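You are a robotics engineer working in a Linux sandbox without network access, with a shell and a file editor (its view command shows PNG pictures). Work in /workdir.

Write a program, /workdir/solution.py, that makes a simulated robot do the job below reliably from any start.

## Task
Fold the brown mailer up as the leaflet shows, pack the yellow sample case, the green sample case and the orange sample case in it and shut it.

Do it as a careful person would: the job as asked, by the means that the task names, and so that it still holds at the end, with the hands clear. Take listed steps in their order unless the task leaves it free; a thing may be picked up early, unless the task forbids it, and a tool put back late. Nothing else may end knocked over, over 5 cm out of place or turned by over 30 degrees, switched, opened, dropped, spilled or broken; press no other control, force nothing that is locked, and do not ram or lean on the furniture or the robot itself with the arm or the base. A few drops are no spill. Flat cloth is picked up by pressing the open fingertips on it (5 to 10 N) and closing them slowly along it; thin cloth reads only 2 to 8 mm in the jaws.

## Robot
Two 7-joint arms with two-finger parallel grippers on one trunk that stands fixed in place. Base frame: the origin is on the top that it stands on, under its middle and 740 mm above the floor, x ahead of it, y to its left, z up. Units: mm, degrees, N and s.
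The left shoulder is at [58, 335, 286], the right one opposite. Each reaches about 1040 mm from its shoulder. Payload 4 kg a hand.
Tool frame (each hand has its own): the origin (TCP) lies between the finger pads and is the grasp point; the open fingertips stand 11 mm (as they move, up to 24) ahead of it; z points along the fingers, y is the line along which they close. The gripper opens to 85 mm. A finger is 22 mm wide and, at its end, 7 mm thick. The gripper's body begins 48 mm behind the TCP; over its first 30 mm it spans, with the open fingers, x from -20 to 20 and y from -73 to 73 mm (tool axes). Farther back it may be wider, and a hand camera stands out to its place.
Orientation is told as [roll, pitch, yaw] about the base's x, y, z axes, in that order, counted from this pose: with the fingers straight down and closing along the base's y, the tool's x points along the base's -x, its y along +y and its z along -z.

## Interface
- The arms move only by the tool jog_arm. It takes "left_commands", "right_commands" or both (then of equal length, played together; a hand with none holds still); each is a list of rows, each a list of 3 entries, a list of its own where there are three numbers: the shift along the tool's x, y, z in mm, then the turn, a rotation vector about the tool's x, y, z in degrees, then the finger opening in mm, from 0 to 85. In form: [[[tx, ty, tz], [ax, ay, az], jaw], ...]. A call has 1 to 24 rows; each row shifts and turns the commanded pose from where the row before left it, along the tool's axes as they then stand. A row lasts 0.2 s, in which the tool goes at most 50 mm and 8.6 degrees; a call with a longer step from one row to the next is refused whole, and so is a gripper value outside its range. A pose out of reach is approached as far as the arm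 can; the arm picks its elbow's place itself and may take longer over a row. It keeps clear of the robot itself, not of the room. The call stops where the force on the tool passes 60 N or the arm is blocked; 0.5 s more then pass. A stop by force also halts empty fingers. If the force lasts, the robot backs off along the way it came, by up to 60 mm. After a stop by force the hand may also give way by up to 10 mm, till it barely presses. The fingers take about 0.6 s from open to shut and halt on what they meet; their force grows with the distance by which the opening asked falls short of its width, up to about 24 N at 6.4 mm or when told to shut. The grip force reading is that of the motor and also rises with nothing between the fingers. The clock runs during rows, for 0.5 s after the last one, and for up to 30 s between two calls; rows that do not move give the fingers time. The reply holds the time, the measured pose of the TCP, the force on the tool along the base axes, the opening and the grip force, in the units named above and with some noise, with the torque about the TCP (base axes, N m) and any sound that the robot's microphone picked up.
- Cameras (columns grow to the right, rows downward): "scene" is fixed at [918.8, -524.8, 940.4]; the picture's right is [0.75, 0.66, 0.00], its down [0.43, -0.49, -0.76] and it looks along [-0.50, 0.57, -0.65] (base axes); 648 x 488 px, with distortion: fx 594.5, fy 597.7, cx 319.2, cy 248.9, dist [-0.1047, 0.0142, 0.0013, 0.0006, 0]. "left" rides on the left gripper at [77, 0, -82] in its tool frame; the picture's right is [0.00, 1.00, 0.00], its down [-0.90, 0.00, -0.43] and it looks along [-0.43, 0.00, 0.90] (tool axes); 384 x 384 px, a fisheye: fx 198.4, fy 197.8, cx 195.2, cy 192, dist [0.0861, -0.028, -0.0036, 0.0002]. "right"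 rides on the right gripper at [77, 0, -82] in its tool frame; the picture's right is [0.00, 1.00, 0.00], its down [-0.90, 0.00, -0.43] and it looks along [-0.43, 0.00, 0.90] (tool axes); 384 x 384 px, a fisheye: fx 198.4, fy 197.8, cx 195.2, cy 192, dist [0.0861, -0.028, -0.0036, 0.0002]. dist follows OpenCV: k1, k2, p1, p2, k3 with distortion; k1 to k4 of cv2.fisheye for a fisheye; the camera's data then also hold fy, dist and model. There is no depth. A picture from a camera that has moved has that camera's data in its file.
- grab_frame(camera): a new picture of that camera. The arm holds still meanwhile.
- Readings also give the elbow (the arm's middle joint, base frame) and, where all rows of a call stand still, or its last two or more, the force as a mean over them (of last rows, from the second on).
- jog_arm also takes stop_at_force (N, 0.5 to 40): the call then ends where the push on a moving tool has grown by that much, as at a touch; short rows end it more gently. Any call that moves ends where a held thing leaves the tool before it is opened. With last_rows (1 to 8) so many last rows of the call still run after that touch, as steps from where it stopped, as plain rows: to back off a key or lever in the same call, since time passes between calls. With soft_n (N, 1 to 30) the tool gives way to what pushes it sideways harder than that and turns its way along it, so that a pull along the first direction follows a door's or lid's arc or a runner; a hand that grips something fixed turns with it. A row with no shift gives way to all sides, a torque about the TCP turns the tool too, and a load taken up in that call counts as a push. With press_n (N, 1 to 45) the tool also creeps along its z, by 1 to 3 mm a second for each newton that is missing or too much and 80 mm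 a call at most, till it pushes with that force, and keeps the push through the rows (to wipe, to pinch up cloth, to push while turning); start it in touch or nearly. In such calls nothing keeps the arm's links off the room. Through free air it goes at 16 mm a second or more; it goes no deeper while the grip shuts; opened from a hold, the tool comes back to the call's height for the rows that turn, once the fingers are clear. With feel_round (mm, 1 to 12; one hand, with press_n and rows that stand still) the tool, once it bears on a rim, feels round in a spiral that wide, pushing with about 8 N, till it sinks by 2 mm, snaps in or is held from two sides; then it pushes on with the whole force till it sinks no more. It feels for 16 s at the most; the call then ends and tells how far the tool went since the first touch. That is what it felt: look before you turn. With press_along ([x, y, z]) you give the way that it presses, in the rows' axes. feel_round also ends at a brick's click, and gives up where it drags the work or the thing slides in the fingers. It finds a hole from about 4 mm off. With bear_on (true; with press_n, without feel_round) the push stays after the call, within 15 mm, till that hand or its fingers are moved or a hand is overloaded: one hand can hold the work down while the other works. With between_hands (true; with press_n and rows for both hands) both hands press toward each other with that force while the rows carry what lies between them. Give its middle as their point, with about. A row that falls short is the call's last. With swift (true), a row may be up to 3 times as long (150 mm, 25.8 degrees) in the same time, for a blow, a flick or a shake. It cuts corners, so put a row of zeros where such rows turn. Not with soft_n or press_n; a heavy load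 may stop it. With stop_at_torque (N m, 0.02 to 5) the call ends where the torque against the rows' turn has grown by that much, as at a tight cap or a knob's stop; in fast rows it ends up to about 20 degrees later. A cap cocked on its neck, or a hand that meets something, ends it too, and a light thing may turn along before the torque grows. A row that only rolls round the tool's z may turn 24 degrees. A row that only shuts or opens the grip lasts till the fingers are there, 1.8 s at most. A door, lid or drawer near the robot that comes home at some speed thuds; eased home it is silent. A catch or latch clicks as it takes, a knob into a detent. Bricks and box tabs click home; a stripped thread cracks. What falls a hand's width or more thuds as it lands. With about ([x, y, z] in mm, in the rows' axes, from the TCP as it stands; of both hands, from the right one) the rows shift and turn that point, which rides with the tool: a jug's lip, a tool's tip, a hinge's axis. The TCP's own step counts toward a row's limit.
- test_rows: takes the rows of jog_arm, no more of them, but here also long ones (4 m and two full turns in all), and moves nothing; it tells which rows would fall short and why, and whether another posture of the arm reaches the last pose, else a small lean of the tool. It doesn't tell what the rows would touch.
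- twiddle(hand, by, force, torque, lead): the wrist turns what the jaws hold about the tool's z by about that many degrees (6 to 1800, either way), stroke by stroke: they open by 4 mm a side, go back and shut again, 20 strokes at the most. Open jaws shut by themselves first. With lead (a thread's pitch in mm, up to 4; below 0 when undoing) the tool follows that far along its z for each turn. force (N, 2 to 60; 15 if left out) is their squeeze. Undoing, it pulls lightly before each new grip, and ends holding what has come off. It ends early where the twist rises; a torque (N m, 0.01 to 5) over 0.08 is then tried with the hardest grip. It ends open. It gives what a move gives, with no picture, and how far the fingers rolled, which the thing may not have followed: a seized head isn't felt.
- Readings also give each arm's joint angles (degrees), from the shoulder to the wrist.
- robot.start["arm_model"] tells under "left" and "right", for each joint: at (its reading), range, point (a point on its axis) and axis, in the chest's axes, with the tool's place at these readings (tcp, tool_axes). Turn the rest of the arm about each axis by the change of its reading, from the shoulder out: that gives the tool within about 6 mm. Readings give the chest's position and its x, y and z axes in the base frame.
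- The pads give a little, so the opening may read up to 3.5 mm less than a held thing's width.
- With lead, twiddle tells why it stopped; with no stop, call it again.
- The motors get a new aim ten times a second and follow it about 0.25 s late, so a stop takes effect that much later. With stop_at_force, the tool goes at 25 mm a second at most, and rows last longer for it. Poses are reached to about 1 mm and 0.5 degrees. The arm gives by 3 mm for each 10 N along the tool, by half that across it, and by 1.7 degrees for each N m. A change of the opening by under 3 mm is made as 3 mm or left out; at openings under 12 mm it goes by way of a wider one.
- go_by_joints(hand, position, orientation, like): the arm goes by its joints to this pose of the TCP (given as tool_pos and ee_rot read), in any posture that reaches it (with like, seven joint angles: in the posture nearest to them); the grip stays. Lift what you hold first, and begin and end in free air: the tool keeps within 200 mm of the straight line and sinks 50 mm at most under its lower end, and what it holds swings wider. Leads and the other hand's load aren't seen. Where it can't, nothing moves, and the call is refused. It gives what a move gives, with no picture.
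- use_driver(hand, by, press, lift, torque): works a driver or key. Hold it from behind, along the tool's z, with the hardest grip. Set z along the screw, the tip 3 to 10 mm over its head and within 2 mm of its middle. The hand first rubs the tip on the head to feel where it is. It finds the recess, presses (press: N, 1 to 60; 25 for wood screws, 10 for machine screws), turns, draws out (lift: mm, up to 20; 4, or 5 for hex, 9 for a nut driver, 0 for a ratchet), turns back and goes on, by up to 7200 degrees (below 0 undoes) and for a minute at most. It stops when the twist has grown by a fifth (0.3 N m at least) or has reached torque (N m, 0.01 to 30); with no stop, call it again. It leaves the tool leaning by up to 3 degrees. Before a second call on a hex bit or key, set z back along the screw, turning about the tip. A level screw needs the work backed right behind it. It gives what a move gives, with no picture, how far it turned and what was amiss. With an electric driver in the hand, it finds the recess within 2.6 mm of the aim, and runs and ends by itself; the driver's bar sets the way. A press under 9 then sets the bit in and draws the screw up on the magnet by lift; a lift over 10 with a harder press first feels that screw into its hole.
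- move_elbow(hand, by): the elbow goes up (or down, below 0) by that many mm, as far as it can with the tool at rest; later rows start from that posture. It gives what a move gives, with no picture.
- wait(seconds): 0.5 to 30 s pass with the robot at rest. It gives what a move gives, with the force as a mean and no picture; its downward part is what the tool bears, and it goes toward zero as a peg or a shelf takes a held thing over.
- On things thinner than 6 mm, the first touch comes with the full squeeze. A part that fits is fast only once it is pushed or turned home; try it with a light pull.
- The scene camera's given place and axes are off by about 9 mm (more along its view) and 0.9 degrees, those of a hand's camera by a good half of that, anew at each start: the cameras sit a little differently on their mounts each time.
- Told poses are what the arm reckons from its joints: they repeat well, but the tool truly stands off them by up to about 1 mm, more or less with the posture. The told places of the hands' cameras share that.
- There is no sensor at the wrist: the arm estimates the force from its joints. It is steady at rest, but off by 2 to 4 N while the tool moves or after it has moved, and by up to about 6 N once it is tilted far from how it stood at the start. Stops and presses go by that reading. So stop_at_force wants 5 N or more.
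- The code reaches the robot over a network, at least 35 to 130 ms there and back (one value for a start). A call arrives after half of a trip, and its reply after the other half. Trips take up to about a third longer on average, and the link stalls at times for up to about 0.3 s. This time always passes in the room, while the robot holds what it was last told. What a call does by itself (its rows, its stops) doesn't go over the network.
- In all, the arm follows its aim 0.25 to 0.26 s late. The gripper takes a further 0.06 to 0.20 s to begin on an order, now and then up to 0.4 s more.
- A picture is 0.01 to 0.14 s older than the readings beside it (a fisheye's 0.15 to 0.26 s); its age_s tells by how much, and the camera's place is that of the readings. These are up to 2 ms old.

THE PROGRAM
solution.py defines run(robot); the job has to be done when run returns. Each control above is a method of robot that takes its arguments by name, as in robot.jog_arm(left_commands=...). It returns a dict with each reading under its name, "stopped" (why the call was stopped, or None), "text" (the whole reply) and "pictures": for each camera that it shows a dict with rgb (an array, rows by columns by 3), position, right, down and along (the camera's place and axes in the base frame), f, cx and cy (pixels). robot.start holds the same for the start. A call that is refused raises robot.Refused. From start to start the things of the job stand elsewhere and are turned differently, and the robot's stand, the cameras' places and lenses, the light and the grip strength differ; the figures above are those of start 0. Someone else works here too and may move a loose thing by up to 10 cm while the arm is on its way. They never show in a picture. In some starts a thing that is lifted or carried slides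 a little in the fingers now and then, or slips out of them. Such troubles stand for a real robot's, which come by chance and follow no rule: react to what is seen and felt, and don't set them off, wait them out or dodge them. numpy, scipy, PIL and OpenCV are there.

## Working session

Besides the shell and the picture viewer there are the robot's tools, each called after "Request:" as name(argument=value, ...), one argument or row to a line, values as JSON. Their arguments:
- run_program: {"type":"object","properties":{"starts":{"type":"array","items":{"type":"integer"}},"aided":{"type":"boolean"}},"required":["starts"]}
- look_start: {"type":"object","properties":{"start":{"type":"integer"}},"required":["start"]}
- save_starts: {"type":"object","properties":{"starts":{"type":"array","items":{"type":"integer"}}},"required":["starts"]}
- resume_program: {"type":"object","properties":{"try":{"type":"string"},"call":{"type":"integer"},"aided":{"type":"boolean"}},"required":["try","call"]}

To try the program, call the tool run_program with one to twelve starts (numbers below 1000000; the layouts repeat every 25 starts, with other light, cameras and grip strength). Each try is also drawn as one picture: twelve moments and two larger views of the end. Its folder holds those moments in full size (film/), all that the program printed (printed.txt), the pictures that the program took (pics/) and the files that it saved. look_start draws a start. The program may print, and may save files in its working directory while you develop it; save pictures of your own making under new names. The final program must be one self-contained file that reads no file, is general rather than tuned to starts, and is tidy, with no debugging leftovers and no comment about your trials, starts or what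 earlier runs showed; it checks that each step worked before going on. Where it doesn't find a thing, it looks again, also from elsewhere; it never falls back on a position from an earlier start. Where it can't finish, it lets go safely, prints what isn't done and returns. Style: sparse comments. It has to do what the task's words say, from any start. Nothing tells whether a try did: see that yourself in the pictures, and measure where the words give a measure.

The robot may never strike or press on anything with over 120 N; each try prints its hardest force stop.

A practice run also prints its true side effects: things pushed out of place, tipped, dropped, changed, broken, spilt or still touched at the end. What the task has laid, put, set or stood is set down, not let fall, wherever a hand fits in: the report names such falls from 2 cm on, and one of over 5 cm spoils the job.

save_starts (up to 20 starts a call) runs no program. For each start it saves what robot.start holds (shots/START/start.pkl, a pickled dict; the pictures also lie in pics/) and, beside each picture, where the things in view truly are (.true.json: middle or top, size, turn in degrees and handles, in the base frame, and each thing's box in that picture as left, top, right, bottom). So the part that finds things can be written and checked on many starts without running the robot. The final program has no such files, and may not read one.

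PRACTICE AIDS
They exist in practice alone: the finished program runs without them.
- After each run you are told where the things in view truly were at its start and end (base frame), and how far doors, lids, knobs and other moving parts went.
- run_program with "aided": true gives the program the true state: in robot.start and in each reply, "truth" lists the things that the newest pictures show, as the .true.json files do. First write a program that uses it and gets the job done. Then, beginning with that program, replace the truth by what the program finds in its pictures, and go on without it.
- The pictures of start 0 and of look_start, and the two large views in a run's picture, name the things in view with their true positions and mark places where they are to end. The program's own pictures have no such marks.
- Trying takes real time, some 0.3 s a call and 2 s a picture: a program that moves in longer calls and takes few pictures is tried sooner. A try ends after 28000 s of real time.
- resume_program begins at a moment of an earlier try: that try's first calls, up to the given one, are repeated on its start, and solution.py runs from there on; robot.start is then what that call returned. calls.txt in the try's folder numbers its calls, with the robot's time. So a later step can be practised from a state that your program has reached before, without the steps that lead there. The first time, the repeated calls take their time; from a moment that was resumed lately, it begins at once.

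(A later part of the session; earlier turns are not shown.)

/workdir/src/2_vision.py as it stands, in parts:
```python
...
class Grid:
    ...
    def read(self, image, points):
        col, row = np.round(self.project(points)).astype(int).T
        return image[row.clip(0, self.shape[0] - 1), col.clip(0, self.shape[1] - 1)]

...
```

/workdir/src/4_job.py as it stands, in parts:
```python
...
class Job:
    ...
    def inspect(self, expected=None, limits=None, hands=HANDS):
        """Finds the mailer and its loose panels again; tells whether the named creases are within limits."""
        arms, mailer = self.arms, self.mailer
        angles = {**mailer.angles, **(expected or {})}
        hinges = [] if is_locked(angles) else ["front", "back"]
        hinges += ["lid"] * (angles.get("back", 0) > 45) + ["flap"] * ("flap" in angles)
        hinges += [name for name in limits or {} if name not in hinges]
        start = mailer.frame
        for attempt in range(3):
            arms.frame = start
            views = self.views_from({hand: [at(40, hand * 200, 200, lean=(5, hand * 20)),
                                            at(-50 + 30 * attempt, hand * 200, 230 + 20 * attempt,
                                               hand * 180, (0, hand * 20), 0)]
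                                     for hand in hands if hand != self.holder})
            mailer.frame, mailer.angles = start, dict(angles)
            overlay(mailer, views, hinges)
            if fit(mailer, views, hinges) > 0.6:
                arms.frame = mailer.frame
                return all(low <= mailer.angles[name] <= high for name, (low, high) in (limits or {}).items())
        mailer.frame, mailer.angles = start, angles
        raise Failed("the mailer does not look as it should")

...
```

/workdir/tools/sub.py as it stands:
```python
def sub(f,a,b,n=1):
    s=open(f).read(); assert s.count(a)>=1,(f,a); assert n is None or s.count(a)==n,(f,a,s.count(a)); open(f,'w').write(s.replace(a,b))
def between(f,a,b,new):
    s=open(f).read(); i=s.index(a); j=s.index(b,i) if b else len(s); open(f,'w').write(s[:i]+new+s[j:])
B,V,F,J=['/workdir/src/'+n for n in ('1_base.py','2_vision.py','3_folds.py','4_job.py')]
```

```bash
cd /workdir && cat src/2_vision.py; cat tools/dry.py
```

```text
# ---------------------------------------------------------------- vision

def rectangle(f0, f1, r0, r1):
    return [(f0, r0), (f1, r0), (f1, r1), (f0, r1)]


def mirrored(half):
    return half + [(f, -r) for f, r in half[::-1]]


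def mailer_panels():
    """name: (parent, a point of the crease, the direction away from it, outline when flat)"""
    ear = [(115, 95), (114, 119), (109, 132), (98, 145), (56, 145), (56, 95)]
    panels = {
        "floor": (None, None, None, rectangle(-54, 54, -98, 98)),
        "front": ("floor", (54, 0), (1, 0), mirrored([(54, 95), (117, 95), (117, 11), (109, 7)])),
        "back": ("floor", (-54, 0), (-1, 0), rectangle(-117, -54, -95, 95)),
        "lid": ("back", (-117, 0), (-1, 0), rectangle(-222, -117, -87, 87)),
        "flap": ("lid", (-222, 0), (-1, 0), mirrored([(-222, 82), (-262, 82), (-273, 77), (-278, 66)])),
    }
    for name, parent, crease, outline in (
            ("front ear", "front", 95, ear),
            ("back ear", "back", 95, [(-f, r) for f, r in ear]),
            ("wing", "lid", 87, [(-121, 87), (-132, 109), (-147, 128), (-163, 142), (-199, 142), (-217, 87)]),
            ("outer", "floor", 98, rectangle(-54, 54, 98, 161.5)),
            ("top", "outer", 161.5, rectangle(-54, 54, 161.5, 168)),
            ("inner", "top", 168, rectangle(-50, 50, 168, 229))):
        for s in HANDS:
            panels[name, s] = (parent if parent in panels else (parent, s), (0, s * crease), (0, s),
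                               [(f, s * r) for f, r in outline])
    return panels


class Body:
    """Hinged panels of one thickness. The first of its channels outshines the second more than on the table."""

    def __init__(self, panels, thickness, channels):
        self.panels, self.half, self.channels = panels, thickness / 2, channels
        self.frame, self.angles, self.rims = np.zeros(3), {}, {}
        for name, (*_, outline) in panels.items():
            corners = np.array(outline, float)
            self.rims[name] = np.vstack([np.linspace(a, b, 1 + int(np.linalg.norm(b - a) / 6), endpoint=False)
                                         for a, b in zip(corners, np.roll(corners, -1, 0))])
        self.ends = np.cumsum([len(rim) for rim in self.rims.values()])
        self.after = np.concatenate([np.roll(part, -1) for part in np.split(np.arange(self.ends[-1]), self.ends[:-1])])

    def points(self, face=0):
        """The panels' rims in the base frame, on the lower face (-1), the upper (1) or midway."""
        moves, out = {}, []
        for name, (parent, crease, away, _) in self.panels.items():
            turn, shift = moves.get(parent, (np.eye(3), np.array([0, 0, self.half])))
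            if self.angles.get(name):
                fold = rot3(np.array([away[1], -away[0], 0]) * self.angles[name])
                turn, shift = turn @ fold, shift + turn @ (np.eye(3) - fold)[:, :2] @ crease
            moves[name] = turn, shift
            out.append(self.rims[name] @ turn[:, :2].T + turn[:, 2] * face * self.half + shift)
        return place(self.frame, np.vstack(out))

    def cover(self, project, shape, zoom=1):
        mask = np.zeros((shape[0] * zoom, shape[1] * zoom), np.uint8)
        for face in (-1, 0, 1):
            pixels = np.round(((project(self.points(face)) + 0.5) * zoom - 0.5) * 16).astype(np.int32)
            for rim in np.split(pixels, self.ends[:-1]):
                cv2.fillPoly(mask, [rim], 1, shift=4)
        return mask


def sample(image, pixels, blend=cv2.INTER_LINEAR):
    return cv2.remap(image, pixels.astype(np.float32), None, blend)


class View:
    """A picture of a hand's camera. The mount is that camera's error: three turns, three shifts."""

    def __init__(self, picture, mount, own, other):
        self.picture, self.mount = picture, mount
        self.axes = np.array([picture[k] for k in ("right", "down", "along")])
        self.rgb = cv2.GaussianBlur(picture["rgb"].astype(np.float32), (0, 0), 0.7)
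        self.clear = np.zeros(self.rgb.shape[:2], np.uint8)
        cv2.circle(self.clear, (int(picture["cx"]), int(picture["cy"])), int(picture["f"] * 1.06), 1, -1)
        for part in gripper_parts(own)[:5] + gripper_parts(other):
            part = part[(part - picture["position"]) @ self.axes[2] > 15]
            if len(part):
                hull = cv2.convexHull(self.project(part).astype(np.int32))
                cv2.fillPoly(self.clear, [hull], 0)
        self.clear = cv2.erode(self.clear, np.ones((9, 9), np.uint8), borderValue=0)
        log = np.log(self.rgb + 4)
        tint = np.dstack([log[..., 0] - log[..., 1], log[..., 1] - log[..., 2], log[..., 1]])
        seen = tint[(self.clear > 0) & (self.rgb.min(2) > 45) & (self.rgb.max(2) < 250)]
        grey = seen[seen[:, 1] < np.percentile(seen[:, 1], 12) + 0.1]
        grey = grey[grey[:, 0] < np.percentile(grey[:, 0], 20) + 0.08]
        self.tint = tint - np.median(grey, 0)

    def project(self, points):
        p = self.picture
        q = (points - p["position"]) @ (rot3(self.mount[:3]) @ self.axes).T + self.mount[3:]
        out = np.hypot(q[..., 0], q[..., 1]) + 1e-9
        angle = np.arctan2(out, q[..., 2])
        scale = angle * np.polyval([*p["dist"][::-1], 1], np.minimum(angle, 1.15) ** 2) / out
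        return q[..., :2] * scale[..., None] * [p["f"], p["fy"]] + [p["cx"], p["cy"]] - 0.5


class Grid:
    """Cells on the table; rows run along y and columns along x."""

    def __init__(self, x0, x1, y0, y1, cell):
        self.corner, self.cell = np.array([x0, y0], float), cell
        self.xy = np.stack(np.meshgrid(np.arange(x0, x1, cell), np.arange(y0, y1, cell)), -1).astype(float)
        self.shape = self.xy.shape[:2]

    def project(self, points):
        return (points[..., :2] - self.corner) / self.cell

    def read(self, image, points):
        col, row = np.round(self.project(points)).astype(int).T
        return image[row.clip(0, self.shape[0] - 1), col.clip(0, self.shape[1] - 1)]

    def lay(self, view, image, z):
        """The image as if all that it shows lay at height z, and where the view is clear."""
        pixels = view.project(np.dstack([self.xy, np.full(self.shape, z)]))
        return sample(image, pixels), sample(view.clear, pixels, cv2.INTER_NEAREST) > 0

    def mosaic(self, views, feature, z):
        total, weight = 0, 1e-9
        for view in views:
            image, clear = self.lay(view, feature(view.tint).astype(np.float32), z)
            near = clear / (np.sum((self.xy - view.picture["position"][:2]) ** 2, -1) / 9e4 + 1) ** 2
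            total, weight = total + image * near, weight + near
        return (total / weight).astype(np.float32)

    def search(self, images, pattern, radius, turns):
        """The frame in which pattern(f, r), one weight for each image, scores best."""
        n = int(radius / self.cell)
        offsets = np.stack(np.meshgrid(*[np.arange(-n, n + 1) * self.cell] * 2), -1)
        best = -np.inf, None
        for turn in turns:
            weights = pattern(*np.moveaxis(offsets @ rot2(turn), -1, 0))
            score = sum(cv2.filter2D(image, -1, w.astype(np.float32), borderType=cv2.BORDER_CONSTANT)
                        for image, w in zip(images, weights))
            if score.max() > best[0]:
                best = score.max(), np.array([*self.xy.reshape(-1, 2)[score.argmax()], turn])
        return best


TABLE = Grid(-200, 600, -600, 700, 5)


def is_card(tint):
    return (tint[..., 1] > 0.13) & (tint[..., 0] > -0.05) & (tint[..., 2] > -2.2)


def find_edges(body, view, span):
    """Rim segments on the body's outline, their normals, and how far along these the picture has them."""
    pixels = view.project(body.points())
    middle, along = (pixels + pixels[body.after]) / 2, pixels[body.after] - pixels
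    length = np.linalg.norm(along, axis=1)
    normal = along[:, ::-1] * [1, -1] / (length[:, None] + 1e-9)
    thick = np.abs(np.sum((view.project(body.points(1)) - pixels) * normal, 1))
    cover = body.cover(view.project, view.clear.shape, 2)

    def covered(distances):
        probes = middle[:, None] + normal[:, None] * distances[..., None]
        return sample(cover, probes * 2 + 0.5, cv2.INTER_NEAREST).any(1)

    beyond = thick[:, None] + [1.2, 2.5, 4]
    normal[covered(beyond)] *= -1
    keep = ~covered(beyond) & covered(-beyond[:, 1:2]) & (length > 0.8)
    steps = np.arange(-span - 3, span + 3.1, 0.5)
    probes = middle[:, None] + normal[:, None] * (thick[:, None] + steps)[..., None]
    keep &= sample(view.clear, probes, cv2.INTER_NEAREST).all(1)
    high, low = np.moveaxis(sample(view.rgb, probes)[..., body.channels] + 4, -1, 0)
    fall = cv2.filter2D(np.log(high / low), -1, np.array([[1.0] * 5 + [0] * 3 + [-1.0] * 5]) / 5)[:, 6:-6]
    best = np.argmax(np.minimum(fall, 0.2) + fall / 20 - np.abs(steps[6:-6]) * 0.04 / span, 1)
    rows = np.arange(len(best))[:, None]
    window = best[:, None] + np.arange(13)
    high, low = high[rows, window], low[rows, window]
    # This mix of the two channels is zero on the background, however bright that is.
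    share = high - low * (high[:, -2:].sum(1) / low[:, -2:].sum(1))[:, None]
    share = np.maximum.accumulate(share[:, ::-1], 1)
    inside = np.clip(share / np.maximum(share[:, -1:], 1e-3) * 2 - 0.5, 0, 1).sum(1)
    found = keep & (fall[rows[:, 0], best] > 0.09)
    offset = steps[best] + (inside - 0.5) * 0.5
    return np.flatnonzero(found), normal[found], (np.sum(middle * normal, 1) + offset)[found], keep.sum()


def fit(body, views, hinges=(), mounts=(), spans=(10, 5, 3, 2)):
    """Fits the body's frame, these hinges and these cameras' mounts; gives the share of the outline that fits."""
    def assign(x):
        body.frame = x[:3].copy()
        body.angles.update(zip(hinges, x[3:]))
        for mount, values in zip(mounts, x[3 + len(hinges):].reshape(-1, 6)):
            mount[:] = values

    def misses():
        points, out = body.points(), []
        for view, (index, normal, target, _) in zip(views, edges):
            middle = (view.project(points[index]) + view.project(points[body.after[index]])) / 2
            out.append(np.sum(middle * normal, 1) - target)
        return np.concatenate(out)

    def cost(x, soft):
        assign(x)
        miss = misses()
        return np.r_[np.sign(miss) * soft * np.sqrt(np.log1p((miss / soft) ** 2)), (x - prior) / spread]

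    x = np.r_[body.frame, [body.angles.get(name, 0) for name in hinges], np.ravel(mounts)]
    prior = np.r_[x[:3 + len(hinges)], np.zeros(6 * len(mounts))]
    spread = np.r_[20, 20, 8, [12] * len(hinges), [0.35, 0.35, 0.35, 3, 3, 6] * len(mounts)]
    for span in spans:
        edges = [find_edges(body, view, span) for view in views]
        x = least_squares(cost, x, x_scale=spread, args=(span / 3,), max_nfev=8).x
        assign(x)
    return np.sum(np.abs(misses()) < 1.5) / max(sum(edge[3] for edge in edges), 20)


def overlay(mailer, views, hinges):
    """Shifts the mailer and swings these hinges till it covers the most card and the least else."""
    cards = [(is_card(view.tint) * 2 - 1) * view.clear for view in views]

    def score(x):
        mailer.frame = x[:3]
        mailer.angles.update(zip(hinges, x[3:]))
        gain = sum(card[mailer.cover(view.project, card.shape) > 0].sum() for view, card in zip(views, cards))
        return gain - np.abs(x - start).sum() * 4

    x = start = np.r_[mailer.frame, [mailer.angles.get(name, 0) for name in hinges]]
    best = score(x)
    for size in (24, 12, 6):
        steps = np.diag(np.r_[size, size, size / 3, [size] * len(hinges)])
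        for _ in range(8):
            gain, better = max(((score(y), y) for y in np.vstack([x + steps, x - steps])), key=lambda p: p[0])
            if gain <= best:
                break
            best, x = gain, better
    score(x)


def find_blank(mailer, views):
    mailer.frame, mailer.angles = BASE, {}
    local = Grid(-320, 321, -320, 321, 5)
    inside = mailer.cover(local.project, local.shape)
    weights = (2.0 * inside - cv2.dilate(inside, np.ones((11, 11), np.uint8))) / inside.sum()
    card = TABLE.mosaic(views, lambda tint: is_card(tint) * 2 - 1, 3)
    score, mailer.frame = TABLE.search([card], lambda f, r: [local.read(weights, np.dstack([f, r])).T],
                                       320, range(-180, 180, 4))
    return score > 0.6


def find_table_edge(views, origin, turns, distances, stretch):
    """A frame on the sharpest line beside the card, with f away from the origin, and its score."""
    images = []
    for view in views:
        free = view.clear * (1 - cv2.dilate(is_card(view.tint).astype(np.uint8), np.ones((5, 5), np.uint8)))
        images.append(np.dstack([view.tint * [1, 0, 0.4], free]).astype(np.float32))

    def best(turns, distances):
        found = []
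        lines = np.stack(np.meshgrid(distances, stretch, [0]), -1)[:, :, 0]
        kernel = np.zeros((1, 1 + 2 * int(9 / (distances[1] - distances[0]))))
        kernel[0] = np.sign(np.arange(kernel.size) - kernel.size // 2) * 2 / kernel.size
        for turn in turns:
            total, count = 0, 40
            for view, image in zip(views, images):
                strip = sample(image, view.project(place([*origin[:2], turn], lines)))
                free = cv2.erode(strip[..., 3], np.ones(kernel.shape, np.uint8)) > 0.99
                step = cv2.filter2D(strip[..., :3], -1, kernel)
                step *= (free / (np.linalg.norm(step, axis=2) + 0.06))[..., None]
                total, count = total + np.linalg.norm(step.sum(0), axis=1), count + free.sum(0)
            score = total / count
            found.append((score.max(), turn, distances[score.argmax()]))
        return max(found)

    _, turn, distance = best(origin[2] + np.array(turns, float), np.array(distances, float))
    score, turn, distance = best(turn + np.arange(-1.2, 1.3, 0.15), distance + np.arange(-24, 24, 1.0))
    return np.array([*place([*origin[:2], turn], [distance, 0]), wrap(turn)]), score


CASES = {
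    "yellow": ([1, 2], lambda red, yellow, light: (yellow > 0.36) & (red < 0.33 * yellow) & (red > -0.2)),
    "green": ([1, 0], lambda red, yellow, light: (red < -0.2) & (yellow > 0.1)),
    "orange": ([0, 2], lambda red, yellow, light: (red > 0.4) & (red > 0.4 * yellow) & (yellow > 0.45 * red)
               & (light > -1.6)),
}


def is_coloured(colour, tint):
    return CASES[colour][1](*np.moveaxis(tint, -1, 0))


def find_case(colour, views, grid):
    """A case shows a coloured band between two dark windows."""
    def pattern(f, r):
        band, windows = (abs(f) < 11) & (abs(r) < 21), (abs(abs(f) - 26) < 10) & (abs(r) < 19)
        around = (abs(f) < 62) & (abs(r) < 47) & ((abs(f) > 46) | (abs(r) > 31))
        band, windows, around = (part / part.sum() for part in (band, windows, around))
        return band - around - windows / 2, windows - around / 2 - band / 2

    def dark(tint):
        return np.clip(-tint[..., 2] / 0.5, 0, 1) * (np.hypot(tint[..., 0], tint[..., 1]) < 0.25)

    band = grid.mosaic(views, partial(is_coloured, colour), 17)
    near = cv2.dilate(band, np.ones((int(70 / grid.cell),) * 2, np.uint8))
    score, frame = grid.search([band, grid.mosaic(views, dark, 17) * near], pattern, 80, range(0, 180, 6))
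    if score < 1.1:
        return None
    case = Body({"case": (None, None, None, rectangle(-38, 38, -23, 23))}, 17, CASES[colour][0])
    case.frame = frame
    return case.frame if fit(case, views, spans=(5, 3)) > 0.5 else frame


def find_band(colour, view, frame, z):
    """The middle of a case's band at height z, as f and r in this frame."""
    cells = np.stack(np.meshgrid(np.arange(-54, 55), np.arange(-95, 96), [z]), -1)[:, :, 0]
    band = is_coloured(colour, sample(view.tint, view.project(place(frame, cells))))
    band = cv2.morphologyEx(band.astype(np.uint8), cv2.MORPH_OPEN, np.ones((13, 13), np.uint8))
    labels = cv2.connectedComponents(band)[1]
    areas = np.bincount(labels[band > 0], minlength=1)
    return cells[labels == areas.argmax()].mean(0)[:2] if areas.max() > 400 else None
# dry run of the fold paths: joint 4/6 margins
exec(open('/workdir/tools/off.py').read())
st=pickle.load(open('/workdir/shots/7/start.pkl','rb'))
def j6(hand,pose,sw):
    w=wrist(hand,pose); d=np.linalg.norm(w); u=w/d
    a=(421**2-314.4**2+d*d)/(2*d); h=math.sqrt(max(421**2-a*a,0))
    up=np.array([0,0,1.])-u*u[2]; up/=np.linalg.norm(up); side=np.cross(u,up)
    e=u*a+h*(up*cosd(sw)+side*sind(sw)); fore=(w-e)/np.linalg.norm(w-e)
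    return math.degrees(math.acos(np.clip(fore@axes(pose)[:,2],-1,1)))
LOG=[]
class A(Arms):
    def move(s,ways,step=33,turn=8.5,dwell=0,touch=None):
        import traceback; ln=[f.lineno for f in traceback.extract_stack() if '4_job' in f.filename][-1]
        for p in s.path(ways,step,turn):
            p={h:in_base(s.frame,q) for h,q in p.items()}
            for h,q in p.items(): LOG.append((STEP,ln,h,in_base(inverse(s.frame),q),np.linalg.norm(wrist(h,q)),j6(h,q,0),min(j6(h,q,w) for w in range(-90,91,10))))
            for h,q in p.items():
                (t,w,_),=s.rows([s.aim[h],q])
                if np.linalg.norm(t)>49.5 or np.linalg.norm(w)>8.55: print('ROW',STEP,ln,fm(t),fm(w))
            s.aim.update(p)
        s.heard='click'; return True
    def swing(s,h,p): s.aim[h]=in_base(s.frame,p)
    def gap(s,h): return 3
    def measured(s,h): return s.aim[h] if hasattr(s,'ok') else Arms.measured(s,h)
if __name__=='__main__':
    job=Job(Fake(st)); job.arms=A(Fake(st)); job.arms.ok=1; job.work=np.array([328.,90,0]); job.mailer.frame=job.work+[float(sys.argv[1]) if len(sys.argv)>1 else 0,0,0]
    job.view=lambda h:None; overlay=lambda m,v,h:[m.angles.setdefault(k,0) for k in h]; fit=lambda *a,**k:1
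    job.arms.frame=job.mailer.frame
    for h in HANDS: job.arms.swing(h,at(-30,h*120,150,h*180,(10,0),0))
    for STEP,f in list(job.steps())[3:]:
        if STEP.startswith(('pack','close')):
            if job.holder: job.let_go()
            for h in HANDS: job.straighten(h)
            job.inspect(); continue
        f()
    import itertools
    for k,g in itertools.groupby(sorted(LOG,key=lambda l:(l[1],l[2])),key=lambda l:(l[1],l[2])):
        g=list(g); w=max(g,key=lambda l:l[5]); d=[l[4] for l in g]
        if w[5]>108 or min(d)<265 or max(d)>700: print(k,w[0][:20],fm(w[3],0),f'd {min(d):.0f}-{max(d):.0f} j6 up {w[5]:.0f} best {max(l[6] for l in g):.0f}')
```

```bash
cd /workdir && python3 - <<'E'
exec(open('/workdir/tools/sub.py').read())
sub(J,'''        hinges += ["lid"] * (angles.get("back", 0) > 45) + ["flap"] * ("flap" in angles)
''','''        if angles.get("back", 0) > 45:
            hinges += ["lid", "flap"] if "flap" in angles else ["lid"]
''')
E
sed -i 's/m.angles.setdefault(k,0)/m.angles.__setitem__(k,np.float64(m.angles.get(k,0)))/' tools/dry.py
python3 tools/dry.py | tail -20; python3 tools/build.py quiet; cat tools/build.py; cat tools/devhook.py
```

```text
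(468, 1) loosen the back crea 165 35 30 180 45 0 0 d 555-703 j6 up 112 best 111
(483, 1) fold the front wall 165 35 30 180 45 0 0 d 483-703 j6 up 112 best 111
(591, -1) fold the right wing 0 -190 150 -270 16 -35 0 d 262-380 j6 up 58 best 47
(600, 1) bend the flap -54 131 230 90 0 75 44 d 256-348 j6 up 81 best 57
(601, 1) bend the flap -54 61 211 90 0 75 0 d 257-257 j6 up 74 best 28
(602, 1) bend the flap -13 61 165 171 24 88 0 d 257-392 j6 up 91 best 53
# build.py final | build.py [truth] [quiet] [until=N] [from=RUN:STEP]
import sys,glob,pickle,base64,zlib
src=''.join(open(f).read() for f in sorted(glob.glob('/workdir/src/[0-9]_*.py')))
A=sys.argv[1:]; o=dict(a.split('=') for a in A if '=' in a)
if 'final' not in A:
    st=None
    if 'from' in o:
        r,i=o['from'].split(':'); r,_,n=r.partition('/'); d=glob.glob(f'/workdir/runs/{int(r):03d}_start{n or "*"}')[0]; b=pickle.load(open(d+'/dev.pkl','rb'))['states'][int(i)]
        st=base64.b64encode(zlib.compress(b)).decode(); print('resume',d.split('/')[-1],'call',pickle.loads(b)['calls'])
    src+=open('/workdir/tools/devhook.py').read()+f"TRUE_FRAME={'truth' in A}; LOUD={'quiet' not in A}; UNTIL={o.get('until',99)}; STATE={st!r}\n"
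    if 'extra' in o: src+=open(o['extra']).read()
compile(src,'solution.py','exec'); open('/workdir/solution.py','w').write(src)


# ================= development hooks
import pickle, base64, time as _time, traceback
SHORT={'front wall':'front','back wall':'back','lid':'lid','tuck flap':'flap'}
for s_,c_ in ((-1,'left'),(1,'right')):
    for n_,k_ in (('front ear','front ear'),('back ear','back ear'),('outer wall','outer'),('wall top','top'),('inner wall','inner'),('lid wing','wing')): SHORT[c_+' '+n_]=(k_,s_)
def sn(k): return k[0].upper() if k in('front','back','lid') else 'T' if k=='flap' else ''.join(w[0] for w in k[0].split())+'+-'[k[1]<0]
def fm(v,n=1): return ' '.join(f'{x:.{n}f}' for x in v)
class Dev:
    step=''; calls=0; box=None; ang={}; fresh={}; cases={}; views=[]; log=[]; t=0; tilt=0
class Spy:
    def __init__(s,r): s.r=r; s.start=r.start; s.Refused=r.Refused; s.note(r.start)
    def note(s,r):
        Dev.t=r.get('time',Dev.t); fresh={}
        for t in r.get('truth',[]):
            if t['name']=='brown mailer': Dev.box=np.array([*t['centre'][:2],wrap(t['yaw']-90)]); Dev.tilt=t['tilt']
            if t['name'].startswith('brown mailer ') and 'now' in t: fresh[SHORT[t['name'][13:]]]=t['now']
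            if t['name'].endswith('sample case') and 'centre' in t and not t['name'].startswith('goal'): Dev.cases[t['name'].split()[0]]=np.array([*t['centre'][:2],t['yaw'],t['centre'][2],t['tilt']])
        Dev.ang.update(fresh); Dev.fresh=fresh or Dev.fresh
    def __getattr__(s,n):
        def f(**k):
            r=getattr(s.r,n)(**k); Dev.calls+=1; s.note(r)
            extra=[l for l in r['text'].split('\n') if l and not l.startswith(('time','left_','right_','chest','left joints','right joints','stopped','heard'))]
            if n=='test_rows': note(f'test {r["text"][:300]!r}')
            elif r.get('stopped') or (extra and n=='jog_arm'): say(f'  call {Dev.calls} {str(r.get("stopped"))[:110]} {" / ".join(extra)[:160]}')
            if n in('jog_arm','go_by_joints'):
                note(f'{Dev.calls} {Dev.t:.0f}s '+' '.join(f"{h[0]}({fm(r[h+'_tool_pos'],0)}) F({fm(r[h+'_contact_force'],0)}) g{r[h+'_finger_gap']:.0f}" for h in HANDS.values() if h+'_commands' in k or k.get('hand')==h)+f" {r.get('heard') or ''} | "+state())
            return r
        return f
def state(): return '' if Dev.box is None else f'{fm(Dev.box,0)} t{Dev.tilt} '+' '.join(f'{sn(k)}={v:.0f}' for k,v in sorted(Dev.fresh.items(),key=lambda p:sn(p[0])) if abs(v)>1.4)
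def note(t): Dev.log.append(t)
def say(t): note(t); (print if LOUD else len)(t)
_view,_fit,_loc,_pick=Job.view,fit,find_case,Job.pick
def view(s,h):
    v=_view(s,h); v.n=len(Dev.views)
    Dev.views.append(dict(picture=v.picture,hand=h,own=s.arms.aim[h],other=s.arms.aim[-h],box=Dev.box,ang=dict(Dev.ang),cases=dict(Dev.cases),step=Dev.step,call=Dev.calls,guess=(s.mailer.frame.copy(),dict(s.mailer.angles)),mount=s.mounts[h].copy())); return v
Job.view=view
def fit(body,views,hinges=(),mounts=(),**k):
    q=_fit(body,views,hinges,mounts,**k)
    if 'lid' in body.panels:
        e=f'err {fm(wrap(body.frame-Dev.box))} t{Dev.tilt}' if Dev.box is not None else fm(body.frame)
        say(f'  fit v{views[0].n} q={q:.2f} {e} '+' '.join(f'{sn(k)}={body.angles[k]:.0f}/{Dev.ang.get(k,0):.0f}' for k in hinges)+''.join(' m('+fm(m)+')' for m in mounts))
        if TRUE_FRAME and Dev.box is not None and not mounts:
            body.frame=Dev.box.copy(); body.angles.update({k:Dev.ang.get(k,0) for k in hinges}); return 1
    return q
def find_case(c,views,grid):
    r=_loc(c,views,grid); t=Dev.cases.get(c)
    say(f'  {c} v{views[0].n} '+('None' if r is None else fm(r) if t is None else f'err {fm(r[:2]-t[:2])} {wrap(2*(r[2]-t[2]))/2:.1f}')+('' if t is None else f' true {fm(t,0)}'))
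    return r
_band=find_band
def find_band(c,view,frame,z):
    r=_band(c,view,frame,z); t=Dev.cases.get(c)
    if r is not None: say(f'  band {c} v{view.n} {fm(r)}'+('' if t is None else f' true {fm(place(inverse(frame),t[:2]))} {wrap(2*(t[2]-frame[2]))/2:.0f} z{t[3]:.0f} t{t[4]:.0f}'))
    return r
def pick(s,c):
    r=_pick(s,c); say(f'  picked {c} {r} gap {r and s.arms.gap(r[0])}'); return r
Job.pick=pick
KEEP=('mounts','cases','holder','work','bare','clutter')
def run(robot):
    job=Job(Spy(robot)); states={}; on=STATE is None; last=None
    if STATE:
        import zlib; st=pickle.loads(zlib.decompress(base64.b64decode(STATE))); Dev.calls=st['calls']; Dev.ang={**st['ang'],**Dev.ang}
        for k in KEEP: setattr(job,k,st[k])
        job.arms.aim,job.arms.frame,job.mailer.frame,job.mailer.angles=st['rest']
    if 'PATCH' in globals(): PATCH(job)
    try:
        for i,(name,step) in enumerate(job.steps()):
            if not on and i<st['index']: continue
            if i>UNTIL: break
            Dev.step=last=name; t0=_time.process_time()
            states[i]=pickle.dumps(dict({k:getattr(job,k) for k in KEEP},index=i,calls=Dev.calls,ang=Dev.ang,rest=(job.arms.aim,job.arms.frame,job.mailer.frame,job.mailer.angles)))
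            note(f'== {i} {name} from call {Dev.calls}')
            r=DO(job,name,step); say(f'{i} {name}: {r} {Dev.t:.0f}s cpu {_time.process_time()-t0:.0f} | {state()}')
            if r: print('GAVE UP',i,name,r); break
        else: print('DONE')
    except Exception as e:
        print('END in',last,repr(e)[:300]); note(traceback.format_exc())
        try: robot.grab_frame(camera='scene')
        except Exception: pass
    open('log.txt','w').write('\n'.join(Dev.log)+'\n'); pickle.dump(dict(states=states,views=Dev.views),open('dev.pkl','wb'))
def DO(job,name,step):
    def f():
        try: r=step()
        except Exception as e: print(f'  ! {name} call {Dev.calls}: {e!r}'[:200]); note(traceback.format_exc()); raise
        if not r: print(f'  ! {name} call {Dev.calls} False',{sn(k):round(v) for k,v in job.mailer.angles.items()},state())
        return r
    return job.attempt(f)
```

Request:
run_program(
  starts=[65,63],
  aided=true,
)

```text
start 65: the program ran to its end; ended at 853 s after 387 calls; force stops 0; side effects: none; picture: runs/054_start65/film.png
truly, at the start (base frame, mm): brown mailer middle [222.0, 9.0, 2.0], turned 64.0 degrees; yellow sample case middle [282.0, -253.0, 9.0], turned -178.0 degrees; brown mailer inside top [218.0, 11.0, 3.0], turned 64.0 degrees; green sample case middle [17.0, -118.0, 9.0], turned -20.0 degrees; orange sample case middle [240.0, 292.0, 9.0], turned -107.0 degrees; brown mailer right front ear middle [349.0, 79.0, 2.0], turned to -0.0 degrees (shut 90.0, open 0.0); brown mailer right inner wall middle [309.0, 188.0, 2.0], turned to 0.0 degrees (shut 90.0, open 0.0); brown mailer right wall top middle [294.0, 157.0, 2.0], turned to 0.0 degrees (shut 90.0, open 0.0); brown mailer right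 outer wall middle [279.0, 126.0, 2.0], turned to -0.0 degrees (shut 90.0, open 0.0); brown mailer left front ear middle [245.0, -134.0, 2.0], turned to -0.0 degrees (shut 90.0, open 0.0); brown mailer front wall middle [298.0, -28.0, 2.0], turned to 0.0 degrees (shut 90.0, open 0.0); brown mailer right back ear middle [198.0, 153.0, 2.0], turned to 0.0 degrees (shut 90.0, open 0.0); brown mailer left outer wall middle [165.0, -108.0, 2.0], turned to -0.0 degrees (shut 90.0, open 0.0); brown mailer left wall top middle [149.0, -139.0, 2.0], turned to 0.0 degrees (shut 90.0, open 0.0); red cord reel middle [260.0, -425.0, 15.0], turned 90.0 degrees; brown mailer left inner wall middle [134.0, -170.0, 2.0], turned to 0.0 degrees (shut 90.0, open 0.0)
truly, at the end (base frame, mm): brown mailer left wall top middle [332.0, -6.0, 65.0], turned to 81.0 degrees (shut 90.0, open 0.0); brown mailer right wall top middle [332.0, 185.0, 65.0], turned to 85.7 degrees (shut 90.0, open 0.0); brown mailer left lid wing middle [331.0, 3.0, 40.0], turned to 90.9 degrees (shut 90.0, open 0.0); brown mailer left outer wall middle [332.0, -9.0, 33.0], turned to 89.6 degrees (shut 90.0, open 0.0); brown mailer right lid wing middle [331.0, 176.0, 40.0], turned to 92.2 degrees (shut 90.0, open 0.0); brown mailer right outer wall middle [332.0, 188.0, 33.0], turned to 89.6 degrees (shut 90.0, open 0.0); brown mailer left inner wall middle [332.0, -2.0, 35.0], turned to 98.2 degrees (shut 90.0, open 0.0); brown mailer right inner wall middle [332.0, 181.0, 34.0], turned to 93.7 degrees (shut 90.0, open 0.0); brown mailer lid middle [332.0, 90.0, 63.0], turned to 90.2 degrees (shut 90.0, open 0.0); brown mailer back wall middle [279.0, 90.0, 33.0], turned to 91.1 degrees (shut 90.0, open 0.0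); brown mailer front wall middle [386.0, 90.0, 33.0], turned to 89.2 degrees (shut 90.0, open 0.0); red cord reel middle [260.0, -425.0, 15.0], turned 90.0 degrees; rod knob middle [150.0, -430.0, 11.0], turned -90.0 degrees
truly, parts that move: brown mailer right front ear turns from 90 (shut) to 0 (open) degrees: -0 at the start, -18.2 to 157 on the way, 89.5 at the end; brown mailer right inner wall turns from 90 (shut) to 0 (open) degrees: 0 at the start, 0 to 109.4 on the way, 93.7 at the end; brown mailer right wall top turns from 90 (shut) to 0 (open) degrees: 0 at the start, 0 to 98.3 on the way, 85.7 at the end; brown mailer right outer wall turns from 90 (shut) to 0 (open) degrees: -0 at the start, -0 to 90 on the way, 89.6 at the end; brown mailer left front ear turns from 90 (shut) to 0 (open) degrees: -0 at the start, -18.2 to 157.3 on the way, 89.5 at the end; brown mailer front wall turns from 90 (shut) to 0 (open) degrees: 0 at the start, -0.2 to 143.1 on the way, 89.2 at the end; brown mailer right back ear turns from 90 (shut) to 0 (open) degrees: 0 at the start, -69.5 to 165.9 on the way, 89.5 at the end; brown mailer left outer wall turns from 90 (shut) to 0 (open) degrees: -0 at the start, -0 to 90.4 on the way, 89.6 at the end
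DONE

start 63: the program ran to its end; ended at 773 s after 343 calls; force stops 0; side effects: none; picture: runs/054_start63/film.png
truly, at the start (base frame, mm): brown mailer middle [194.0, 11.0, 2.0], turned 102.0 degrees; yellow sample case middle [323.0, -291.0, 9.0], turned 141.0 degrees; brown mailer inside top [190.0, 11.0, 3.0], turned 102.0 degrees; green sample case middle [181.0, -290.0, 9.0], turned -118.0 degrees; orange sample case middle [326.0, 311.0, 9.0], turned -48.0 degrees; red cord reel middle [260.0, -425.0, 15.0], turned 90.0 degrees; brown mailer front wall middle [277.0, 30.0, 2.0], turned to 0.0 degrees (shut 90.0, open 0.0); brown mailer right front ear middle [250.0, 145.0, 2.0], turned to -0.0 degrees (shut 90.0, open 0.0); brown mailer left front ear middle [301.0, -87.0, 2.0], turned to -0.0 degrees (shut 90.0, open 0.0); brown mailer left inner wall middle [236.0, -183.0, 2.0], turned to 0.0 degrees (shut 90.0, open 0.0); blue cord reel middle [230.0, -525.0, 15.0], turned 90.0 degrees; brown mailer left wall top middle [229.0, -150.0, 2.0], turned to 0.0 degrees (shut 90.0, open 0.0); rod knob middle [150.0, -430.0, 11.0], turned -90.0 degrees; brown mailer right outer wall middle [166.0, 138.0, 2.0], turned to -0.0 degrees (shut 90.0, open 0.0); brown mailer left outer wall middle [221.0, -116.0, 2.0], turned to -0.0 degrees (shut 90.0, open 0.0); brown mailer right wall top middle [158.0, 173.0, 2.0], turned to 0.0 degrees (shut 90.0, open 0.0)
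truly, at the end (base frame, mm): brown mailer left wall top middle [326.0, -6.0, 65.0], turned to 81.7 degrees (shut 90.0, open 0.0); brown mailer right wall top middle [323.0, 184.0, 65.0], turned to 84.0 degrees (shut 90.0, open 0.0); brown mailer left lid wing middle [326.0, 3.0, 40.0], turned to 93.5 degrees (shut 90.0, open 0.0); brown mailer left outer wall middle [326.0, -9.0, 33.0], turned to 89.6 degrees (shut 90.0, open 0.0); brown mailer left inner wall middle [326.0, -2.0, 35.0], turned to 97.6 degrees (shut 90.0, open 0.0); brown mailer right lid wing middle [322.0, 175.0, 40.0], turned to 93.5 degrees (shut 90.0, open 0.0); brown mailer right outer wall middle [323.0, 188.0, 33.0], turned to 89.6 degrees (shut 90.0, open 0.0); brown mailer right inner wall middle [323.0, 180.0, 34.0], turned to 95.3 degrees (shut 90.0, open 0.0); brown mailer lid middle [324.0, 89.0, 63.0], turned to 90.2 degrees (shut 90.0, open 0.0); brown mailer back wall middle [271.0, 88.0, 33.0], turned to 91.2 degrees (shut 90.0, open 0.0); brown mailer tuck flap middle [376.0, 90.0, 34.0], turned to 89.4 degrees (shut 90.0, open 0.0); brown mailer front wall middle [379.0, 90.0, 33.0], turned to 89.2 degrees (shut 90.0, open 0.0); red cord reel middle [260.0, -425.0, 15.0], turned 90.0 degrees; rod knob middle [150.0, -430.0, 11.0], turned -90.0 degrees
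truly, parts that move: brown mailer front wall turns from 90 (shut) to 0 (open) degrees: 0 at the start, 0 to 141.8 on the way, 89.2 at the end; brown mailer right front ear turns from 90 (shut) to 0 (open) degrees: -0 at the start, -14.3 to 153.9 on the way, 89.5 at the end; brown mailer left front ear turns from 90 (shut) to 0 (open) degrees: -0 at the start, -14.3 to 161 on the way, 89.5 at the end; brown mailer left inner wall turns from 90 (shut) to 0 (open) degrees: 0 at the start, 0 to 108.7 on the way, 97.6 at the end; brown mailer left wall top turns from 90 (shut) to 0 (open) degrees: 0 at the start, -0.3 to 99.1 on the way, 81.7 at the end; brown mailer right outer wall turns from 90 (shut) to 0 (open) degrees: -0 at the start, -0.1 to 89.9 on the way, 89.6 at the end; brown mailer left outer wall turns from 90 (shut) to 0 (open) degrees: -0 at the start, -0 to 90.4 on the way, 89.6 at the end; brown mailer right wall top turns from 90 (shut) to 0 (open) degrees: 0 at the start, 0 to 98 on the way, 84 at the end
DONE
```

View /workdir/runs/054_start65/film.png

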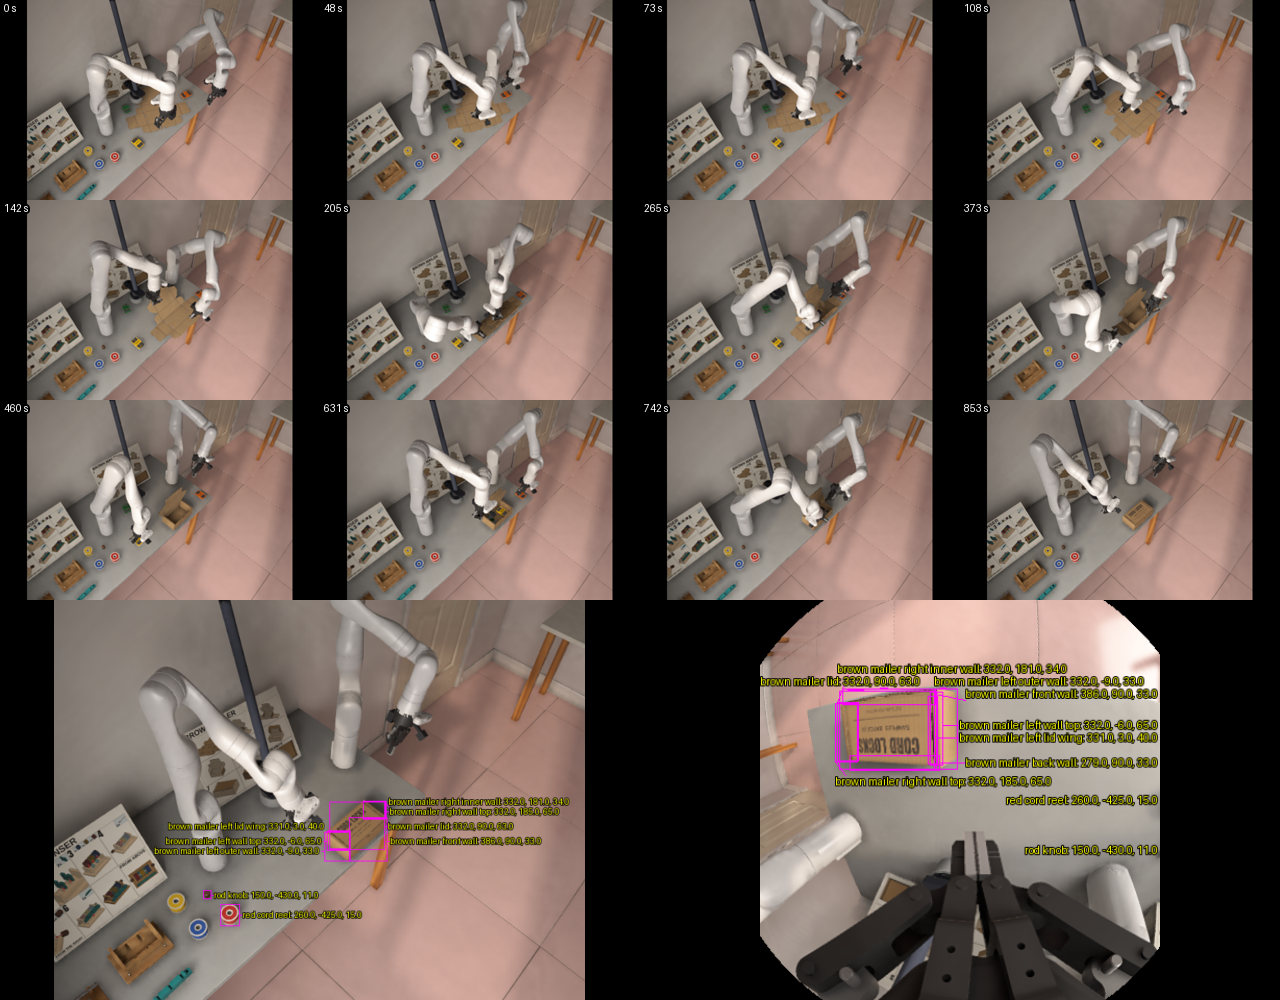

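Request:
run_program(
  starts=[68,73,60,66,72,52,54,59,61,57],
  aided=true,
)

```text
start 68: the program ran to its end; ended at 768 s after 333 calls; force stops 0; side effects: none; picture: runs/055_start68/film.png
truly, at the start (base frame, mm): brown mailer middle [260.0, 45.0, 2.0], turned 92.0 degrees; yellow sample case middle [319.0, -342.0, 9.0], turned -31.0 degrees; brown mailer inside top [256.0, 45.0, 3.0], turned 92.0 degrees; green sample case middle [45.0, -206.0, 9.0], turned 39.0 degrees; orange sample case middle [326.0, 329.0, 9.0], turned -90.0 degrees; brown mailer right front ear middle [340.0, 167.0, 2.0], turned to -0.0 degrees (shut 90.0, open 0.0); brown mailer front wall middle [345.0, 48.0, 2.0], turned to 0.0 degrees (shut 90.0, open 0.0); brown mailer right outer wall middle [255.0, 175.0, 2.0], turned to -0.0 degrees (shut 90.0, open 0.0); brown mailer right wall top middle [254.0, 209.0, 2.0], turned to 0.0 degrees (shut 90.0, open 0.0); brown mailer right inner wall middle [253.0, 244.0, 2.0], turned to 0.0 degrees (shut 90.0, open 0.0); brown mailer left front ear middle [349.0, -71.0, 2.0], turned to -0.0 degrees (shut 90.0, open 0.0); brown mailer right back ear middle [172.0, 160.0, 2.0], turned to 0.0 degrees (shut 90.0, open 0.0); brown mailer back wall middle [175.0, 41.0, 2.0], turned to -0.0 degrees (shut 90.0, open 0.0); brown mailer left outer wall middle [265.0, -85.0, 2.0], turned to -0.0 degrees (shut 90.0, open 0.0); brown mailer left inner wall middle [268.0, -154.0, 2.0], turned to 0.0 degrees (shut 90.0, open 0.0); red cord reel middle [260.0, -425.0, 15.0], turned 90.0 degrees
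truly, at the end (base frame, mm): brown mailer left wall top middle [335.0, -11.0, 65.0], turned to 81.8 degrees (shut 90.0, open 0.0); brown mailer right wall top middle [322.0, 179.0, 65.0], turned to 84.3 degrees (shut 90.0, open 0.0); brown mailer left lid wing middle [334.0, -2.0, 40.0], turned to 92.3 degrees (shut 90.0, open 0.0); brown mailer left outer wall middle [335.0, -14.0, 33.0], turned to 89.6 degrees (shut 90.0, open 0.0); brown mailer right lid wing middle [322.0, 169.0, 40.0], turned to 94.2 degrees (shut 90.0, open 0.0); brown mailer right outer wall middle [322.0, 182.0, 33.0], turned to 89.6 degrees (shut 90.0, open 0.0); brown mailer left inner wall middle [335.0, -7.0, 35.0], turned to 97.4 degrees (shut 90.0, open 0.0); brown mailer right inner wall middle [322.0, 175.0, 34.0], turned to 95.0 degrees (shut 90.0, open 0.0); brown mailer lid middle [328.0, 84.0, 63.0], turned to 90.1 degrees (shut 90.0, open 0.0); brown mailer back wall middle [275.0, 80.0, 33.0], turned to 91.2 degrees (shut 90.0, open 0.0); brown mailer front wall middle [383.0, 87.0, 33.0], turned to 89.2 degrees (shut 90.0, open 0.0); red cord reel middle [260.0, -425.0, 15.0], turned 90.0 degrees; rod knob middle [150.0, -430.0, 11.0], turned -90.0 degrees
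truly, parts that move: brown mailer right front ear turns from 90 (shut) to 0 (open) degrees: -0 at the start, -14.3 to 155.1 on the way, 89.5 at the end; brown mailer front wall turns from 90 (shut) to 0 (open) degrees: 0 at the start, 0 to 141.8 on the way, 89.2 at the end; brown mailer right outer wall turns from 90 (shut) to 0 (open) degrees: -0 at the start, -0.1 to 90.3 on the way, 89.6 at the end; brown mailer right wall top turns from 90 (shut) to 0 (open) degrees: 0 at the start, 0 to 98.1 on the way, 84.3 at the end; brown mailer right inner wall turns from 90 (shut) to 0 (open) degrees: 0 at the start, 0 to 109 on the way, 95 at the end; brown mailer left front ear turns from 90 (shut) to 0 (open) degrees: -0 at the start, -14.3 to 160.2 on the way, 89.5 at the end; brown mailer right back ear turns from 90 (shut) to 0 (open) degrees: 0 at the start, -68.1 to 164.5 on the way, 89.5 at the end; brown mailer back wall turns from 90 (shut) to 0 (open) degrees: -0 at the start, -0 to 159.7 on the way, 91.2 at the end
DONE

start 73: the program ran to its end; ended at 789 s after 354 calls; force stops 0; side effects: none; picture: runs/055_start73/film.png
truly, at the start (base frame, mm): brown mailer middle [228.0, 137.0, 2.0], turned 78.0 degrees; yellow sample case middle [236.0, -192.0, 9.0], turned -99.0 degrees; brown mailer inside top [224.0, 138.0, 3.0], turned 78.0 degrees; green sample case middle [-2.0, -219.0, 9.0], turned -167.0 degrees; orange sample case middle [187.0, 450.0, 9.0], turned -70.0 degrees; brown mailer left front ear middle [286.0, 4.0, 2.0], turned to -0.0 degrees (shut 90.0, open 0.0); brown mailer front wall middle [311.0, 120.0, 2.0], turned to 0.0 degrees (shut 90.0, open 0.0); brown mailer left outer wall middle [201.0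, 10.0, 2.0], turned to -0.0 degrees (shut 90.0, open 0.0); brown mailer left wall top middle [194.0, -24.0, 2.0], turned to 0.0 degrees (shut 90.0, open 0.0); brown mailer left inner wall middle [187.0, -57.0, 2.0], turned to 0.0 degrees (shut 90.0, open 0.0); brown mailer right inner wall middle [269.0, 332.0, 2.0], turned to 0.0 degrees (shut 90.0, open 0.0); brown mailer right front ear middle [335.0, 236.0, 2.0], turned to -0.0 degrees (shut 90.0, open 0.0); brown mailer right wall top middle [262.0, 299.0, 2.0], turned to 0.0 degrees (shut 90.0, open 0.0); brown mailer left back ear middle [121.0, 38.0, 2.0], turned to 0.0 degrees (shut 90.0, open 0.0); brown mailer back wall middle [144.0, 155.0, 2.0], turned to -0.0 degrees (shut 90.0, open 0.0); brown mailer right outer wall middle [255.0, 265.0, 2.0], turned to -0.0 degrees (shut 90.0, open 0.0)
truly, at the end (base frame, mm): brown mailer left wall top middle [336.0, -7.0, 65.0], turned to 81.4 degrees (shut 90.0, open 0.0); brown mailer right wall top middle [340.0, 183.0, 65.0], turned to 84.8 degrees (shut 90.0, open 0.0); brown mailer left outer wall middle [336.0, -11.0, 33.0], turned to 89.6 degrees (shut 90.0, open 0.0); brown mailer left lid wing middle [335.0, 2.0, 40.0], turned to 93.5 degrees (shut 90.0, open 0.0); brown mailer right outer wall middle [340.0, 186.0, 33.0], turned to 89.6 degrees (shut 90.0, open 0.0); brown mailer right lid wing middle [339.0, 173.0, 40.0], turned to 93.5 degrees (shut 90.0, open 0.0); brown mailer left inner wall middle [336.0, -4.0, 35.0], turned to 97.9 degrees (shut 90.0, open 0.0); brown mailer right inner wall middle [340.0, 179.0, 34.0], turned to 94.5 degrees (shut 90.0, open 0.0); brown mailer lid middle [338.0, 88.0, 63.0], turned to 90.4 degrees (shut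 90.0, open 0.0); brown mailer back wall middle [285.0, 89.0, 33.0], turned to 91.2 degrees (shut 90.0, open 0.0); red cord reel middle [260.0, -325.0, 15.0], turned 90.0 degrees; brown mailer tuck flap middle [390.0, 87.0, 34.0], turned to 89.2 degrees (shut 90.0, open 0.0); brown mailer front wall middle [393.0, 87.0, 33.0], turned to 89.2 degrees (shut 90.0, open 0.0); rod knob middle [150.0, -330.0, 11.0], turned -90.0 degrees; blue cord reel middle [230.0, -425.0, 15.0], turned 90.0 degrees; yellow cord reel middle [110.0, -420.0, 15.0], turned 90.0 degrees
truly, parts that move: brown mailer left front ear turns from 90 (shut) to 0 (open) degrees: -0 at the start, -12.8 to 160.4 on the way, 89.5 at the end; brown mailer front wall turns from 90 (shut) to 0 (open) degrees: 0 at the start, 0 to 141.1 on the way, 89.2 at the end; brown mailer left outer wall turns from 90 (shut) to 0 (open) degrees: -0 at the start, -0 to 90.4 on the way, 89.6 at the end; brown mailer left wall top turns from 90 (shut) to 0 (open) degrees: 0 at the start, -0.3 to 98.9 on the way, 81.4 at the end; brown mailer left inner wall turns from 90 (shut) to 0 (open) degrees: 0 at the start, 0 to 109 on the way, 97.9 at the end; brown mailer right inner wall turns from 90 (shut) to 0 (open) degrees: 0 at the start, 0 to 109.1 on the way, 94.5 at the end; brown mailer right front ear turns from 90 (shut) to 0 (open) degrees: -0 at the start, -12.8 to 156.1 on the way, 89.5 at the end; brown mailer right wall top turns from 90 (shut) to 0 (open) degrees: 0 at the start, 0 to 98.3 on the way, 84.8 at the end
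DONE

start 60: the program ran to its end; ended at 765 s after 339 calls; force stops 0; side effects: none; picture: runs/055_start60/film.png
truly, at the start (base frame, mm): brown mailer middle [212.0, 176.0, 2.0], turned 102.0 degrees; yellow sample case middle [220.0, -147.0, 9.0], turned 41.0 degrees; brown mailer inside top [208.0, 176.0, 3.0], turned 102.0 degrees; green sample case middle [67.0, -172.0, 9.0], turned -61.0 degrees; orange sample case middle [240.0, 465.0, 9.0], turned 148.0 degrees; brown mailer left front ear middle [318.0, 77.0, 2.0], turned to -0.0 degrees (shut 90.0, open 0.0); brown mailer left inner wall middle [251.0, -19.0, 2.0], turned to 0.0 degrees (shut 90.0, open 0.0); brown mailer left wall top middle [245.0, 15.0, 2.0], turned to 0.0 degrees (shut 90.0, open 0.0); brown mailer left outer wall middle [238.0, 49.0, 2.0], turned to -0.0 degrees (shut 90.0, open 0.0); brown mailer front wall middle [295.0, 193.0, 2.0], turned to 0.0 degrees (shut 90.0, open 0.0); brown mailer left back ear middle [153.0, 43.0, 2.0], turned to 0.0 degrees (shut 90.0, open 0.0); brown mailer back wall middle [128.0, 159.0, 2.0], turned to -0.0 degrees (shut 90.0, open 0.0); brown mailer right front ear middle [270.0, 310.0, 2.0], turned to -0.0 degrees (shut 90.0, open 0.0); brown mailer left lid wing middle [67.0, 34.0, 2.0], turned to 0.0 degrees (shut 90.0, open 0.0); brown mailer right outer wall middle [185.0, 304.0, 2.0], turned to -0.0 degrees (shut 90.0, open 0.0); brown mailer lid middle [46.0, 142.0, 2.0], turned to -0.0 degrees (shut 90.0, open 0.0)
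truly, at the end (base frame, mm): brown mailer left wall top middle [340.0, -3.0, 65.0], turned to 81.4 degrees (shut 90.0, open 0.0); brown mailer right wall top middle [334.0, 187.0, 65.0], turned to 80.9 degrees (shut 90.0, open 0.0); brown mailer left lid wing middle [339.0, 6.0, 40.0], turned to 93.2 degrees (shut 90.0, open 0.0); brown mailer left outer wall middle [340.0, -7.0, 33.0], turned to 89.6 degrees (shut 90.0, open 0.0); brown mailer right outer wall middle [334.0, 190.0, 33.0], turned to 89.6 degrees (shut 90.0, open 0.0); brown mailer right lid wing middle [334.0, 177.0, 40.0], turned to 94.3 degrees (shut 90.0, open 0.0); brown mailer left inner wall middle [339.0, 1.0, 35.0], turned to 97.8 degrees (shut 90.0, open 0.0); brown mailer right inner wall middle [334.0, 183.0, 35.0], turned to 98.3 degrees (shut 90.0, open 0.0); brown mailer lid middle [337.0, 92.0, 63.0], turned to 90.3 degrees (shut 90.0, open 0.0); brown mailer back wall middle [284.0, 90.0, 33.0], turned to 91.2 degrees (shut 90.0, open 0.0); red cord reel middle [260.0, -325.0, 15.0], turned 90.0 degrees; brown mailer front wall middle [391.0, 93.0, 33.0], turned to 89.2 degrees (shut 90.0, open 0.0); rod knob middle [150.0, -330.0, 11.0], turned -90.0 degrees; blue cord reel middle [230.0, -425.0, 15.0], turned 90.0 degrees; yellow cord reel middle [110.0, -420.0, 15.0], turned 90.0 degrees
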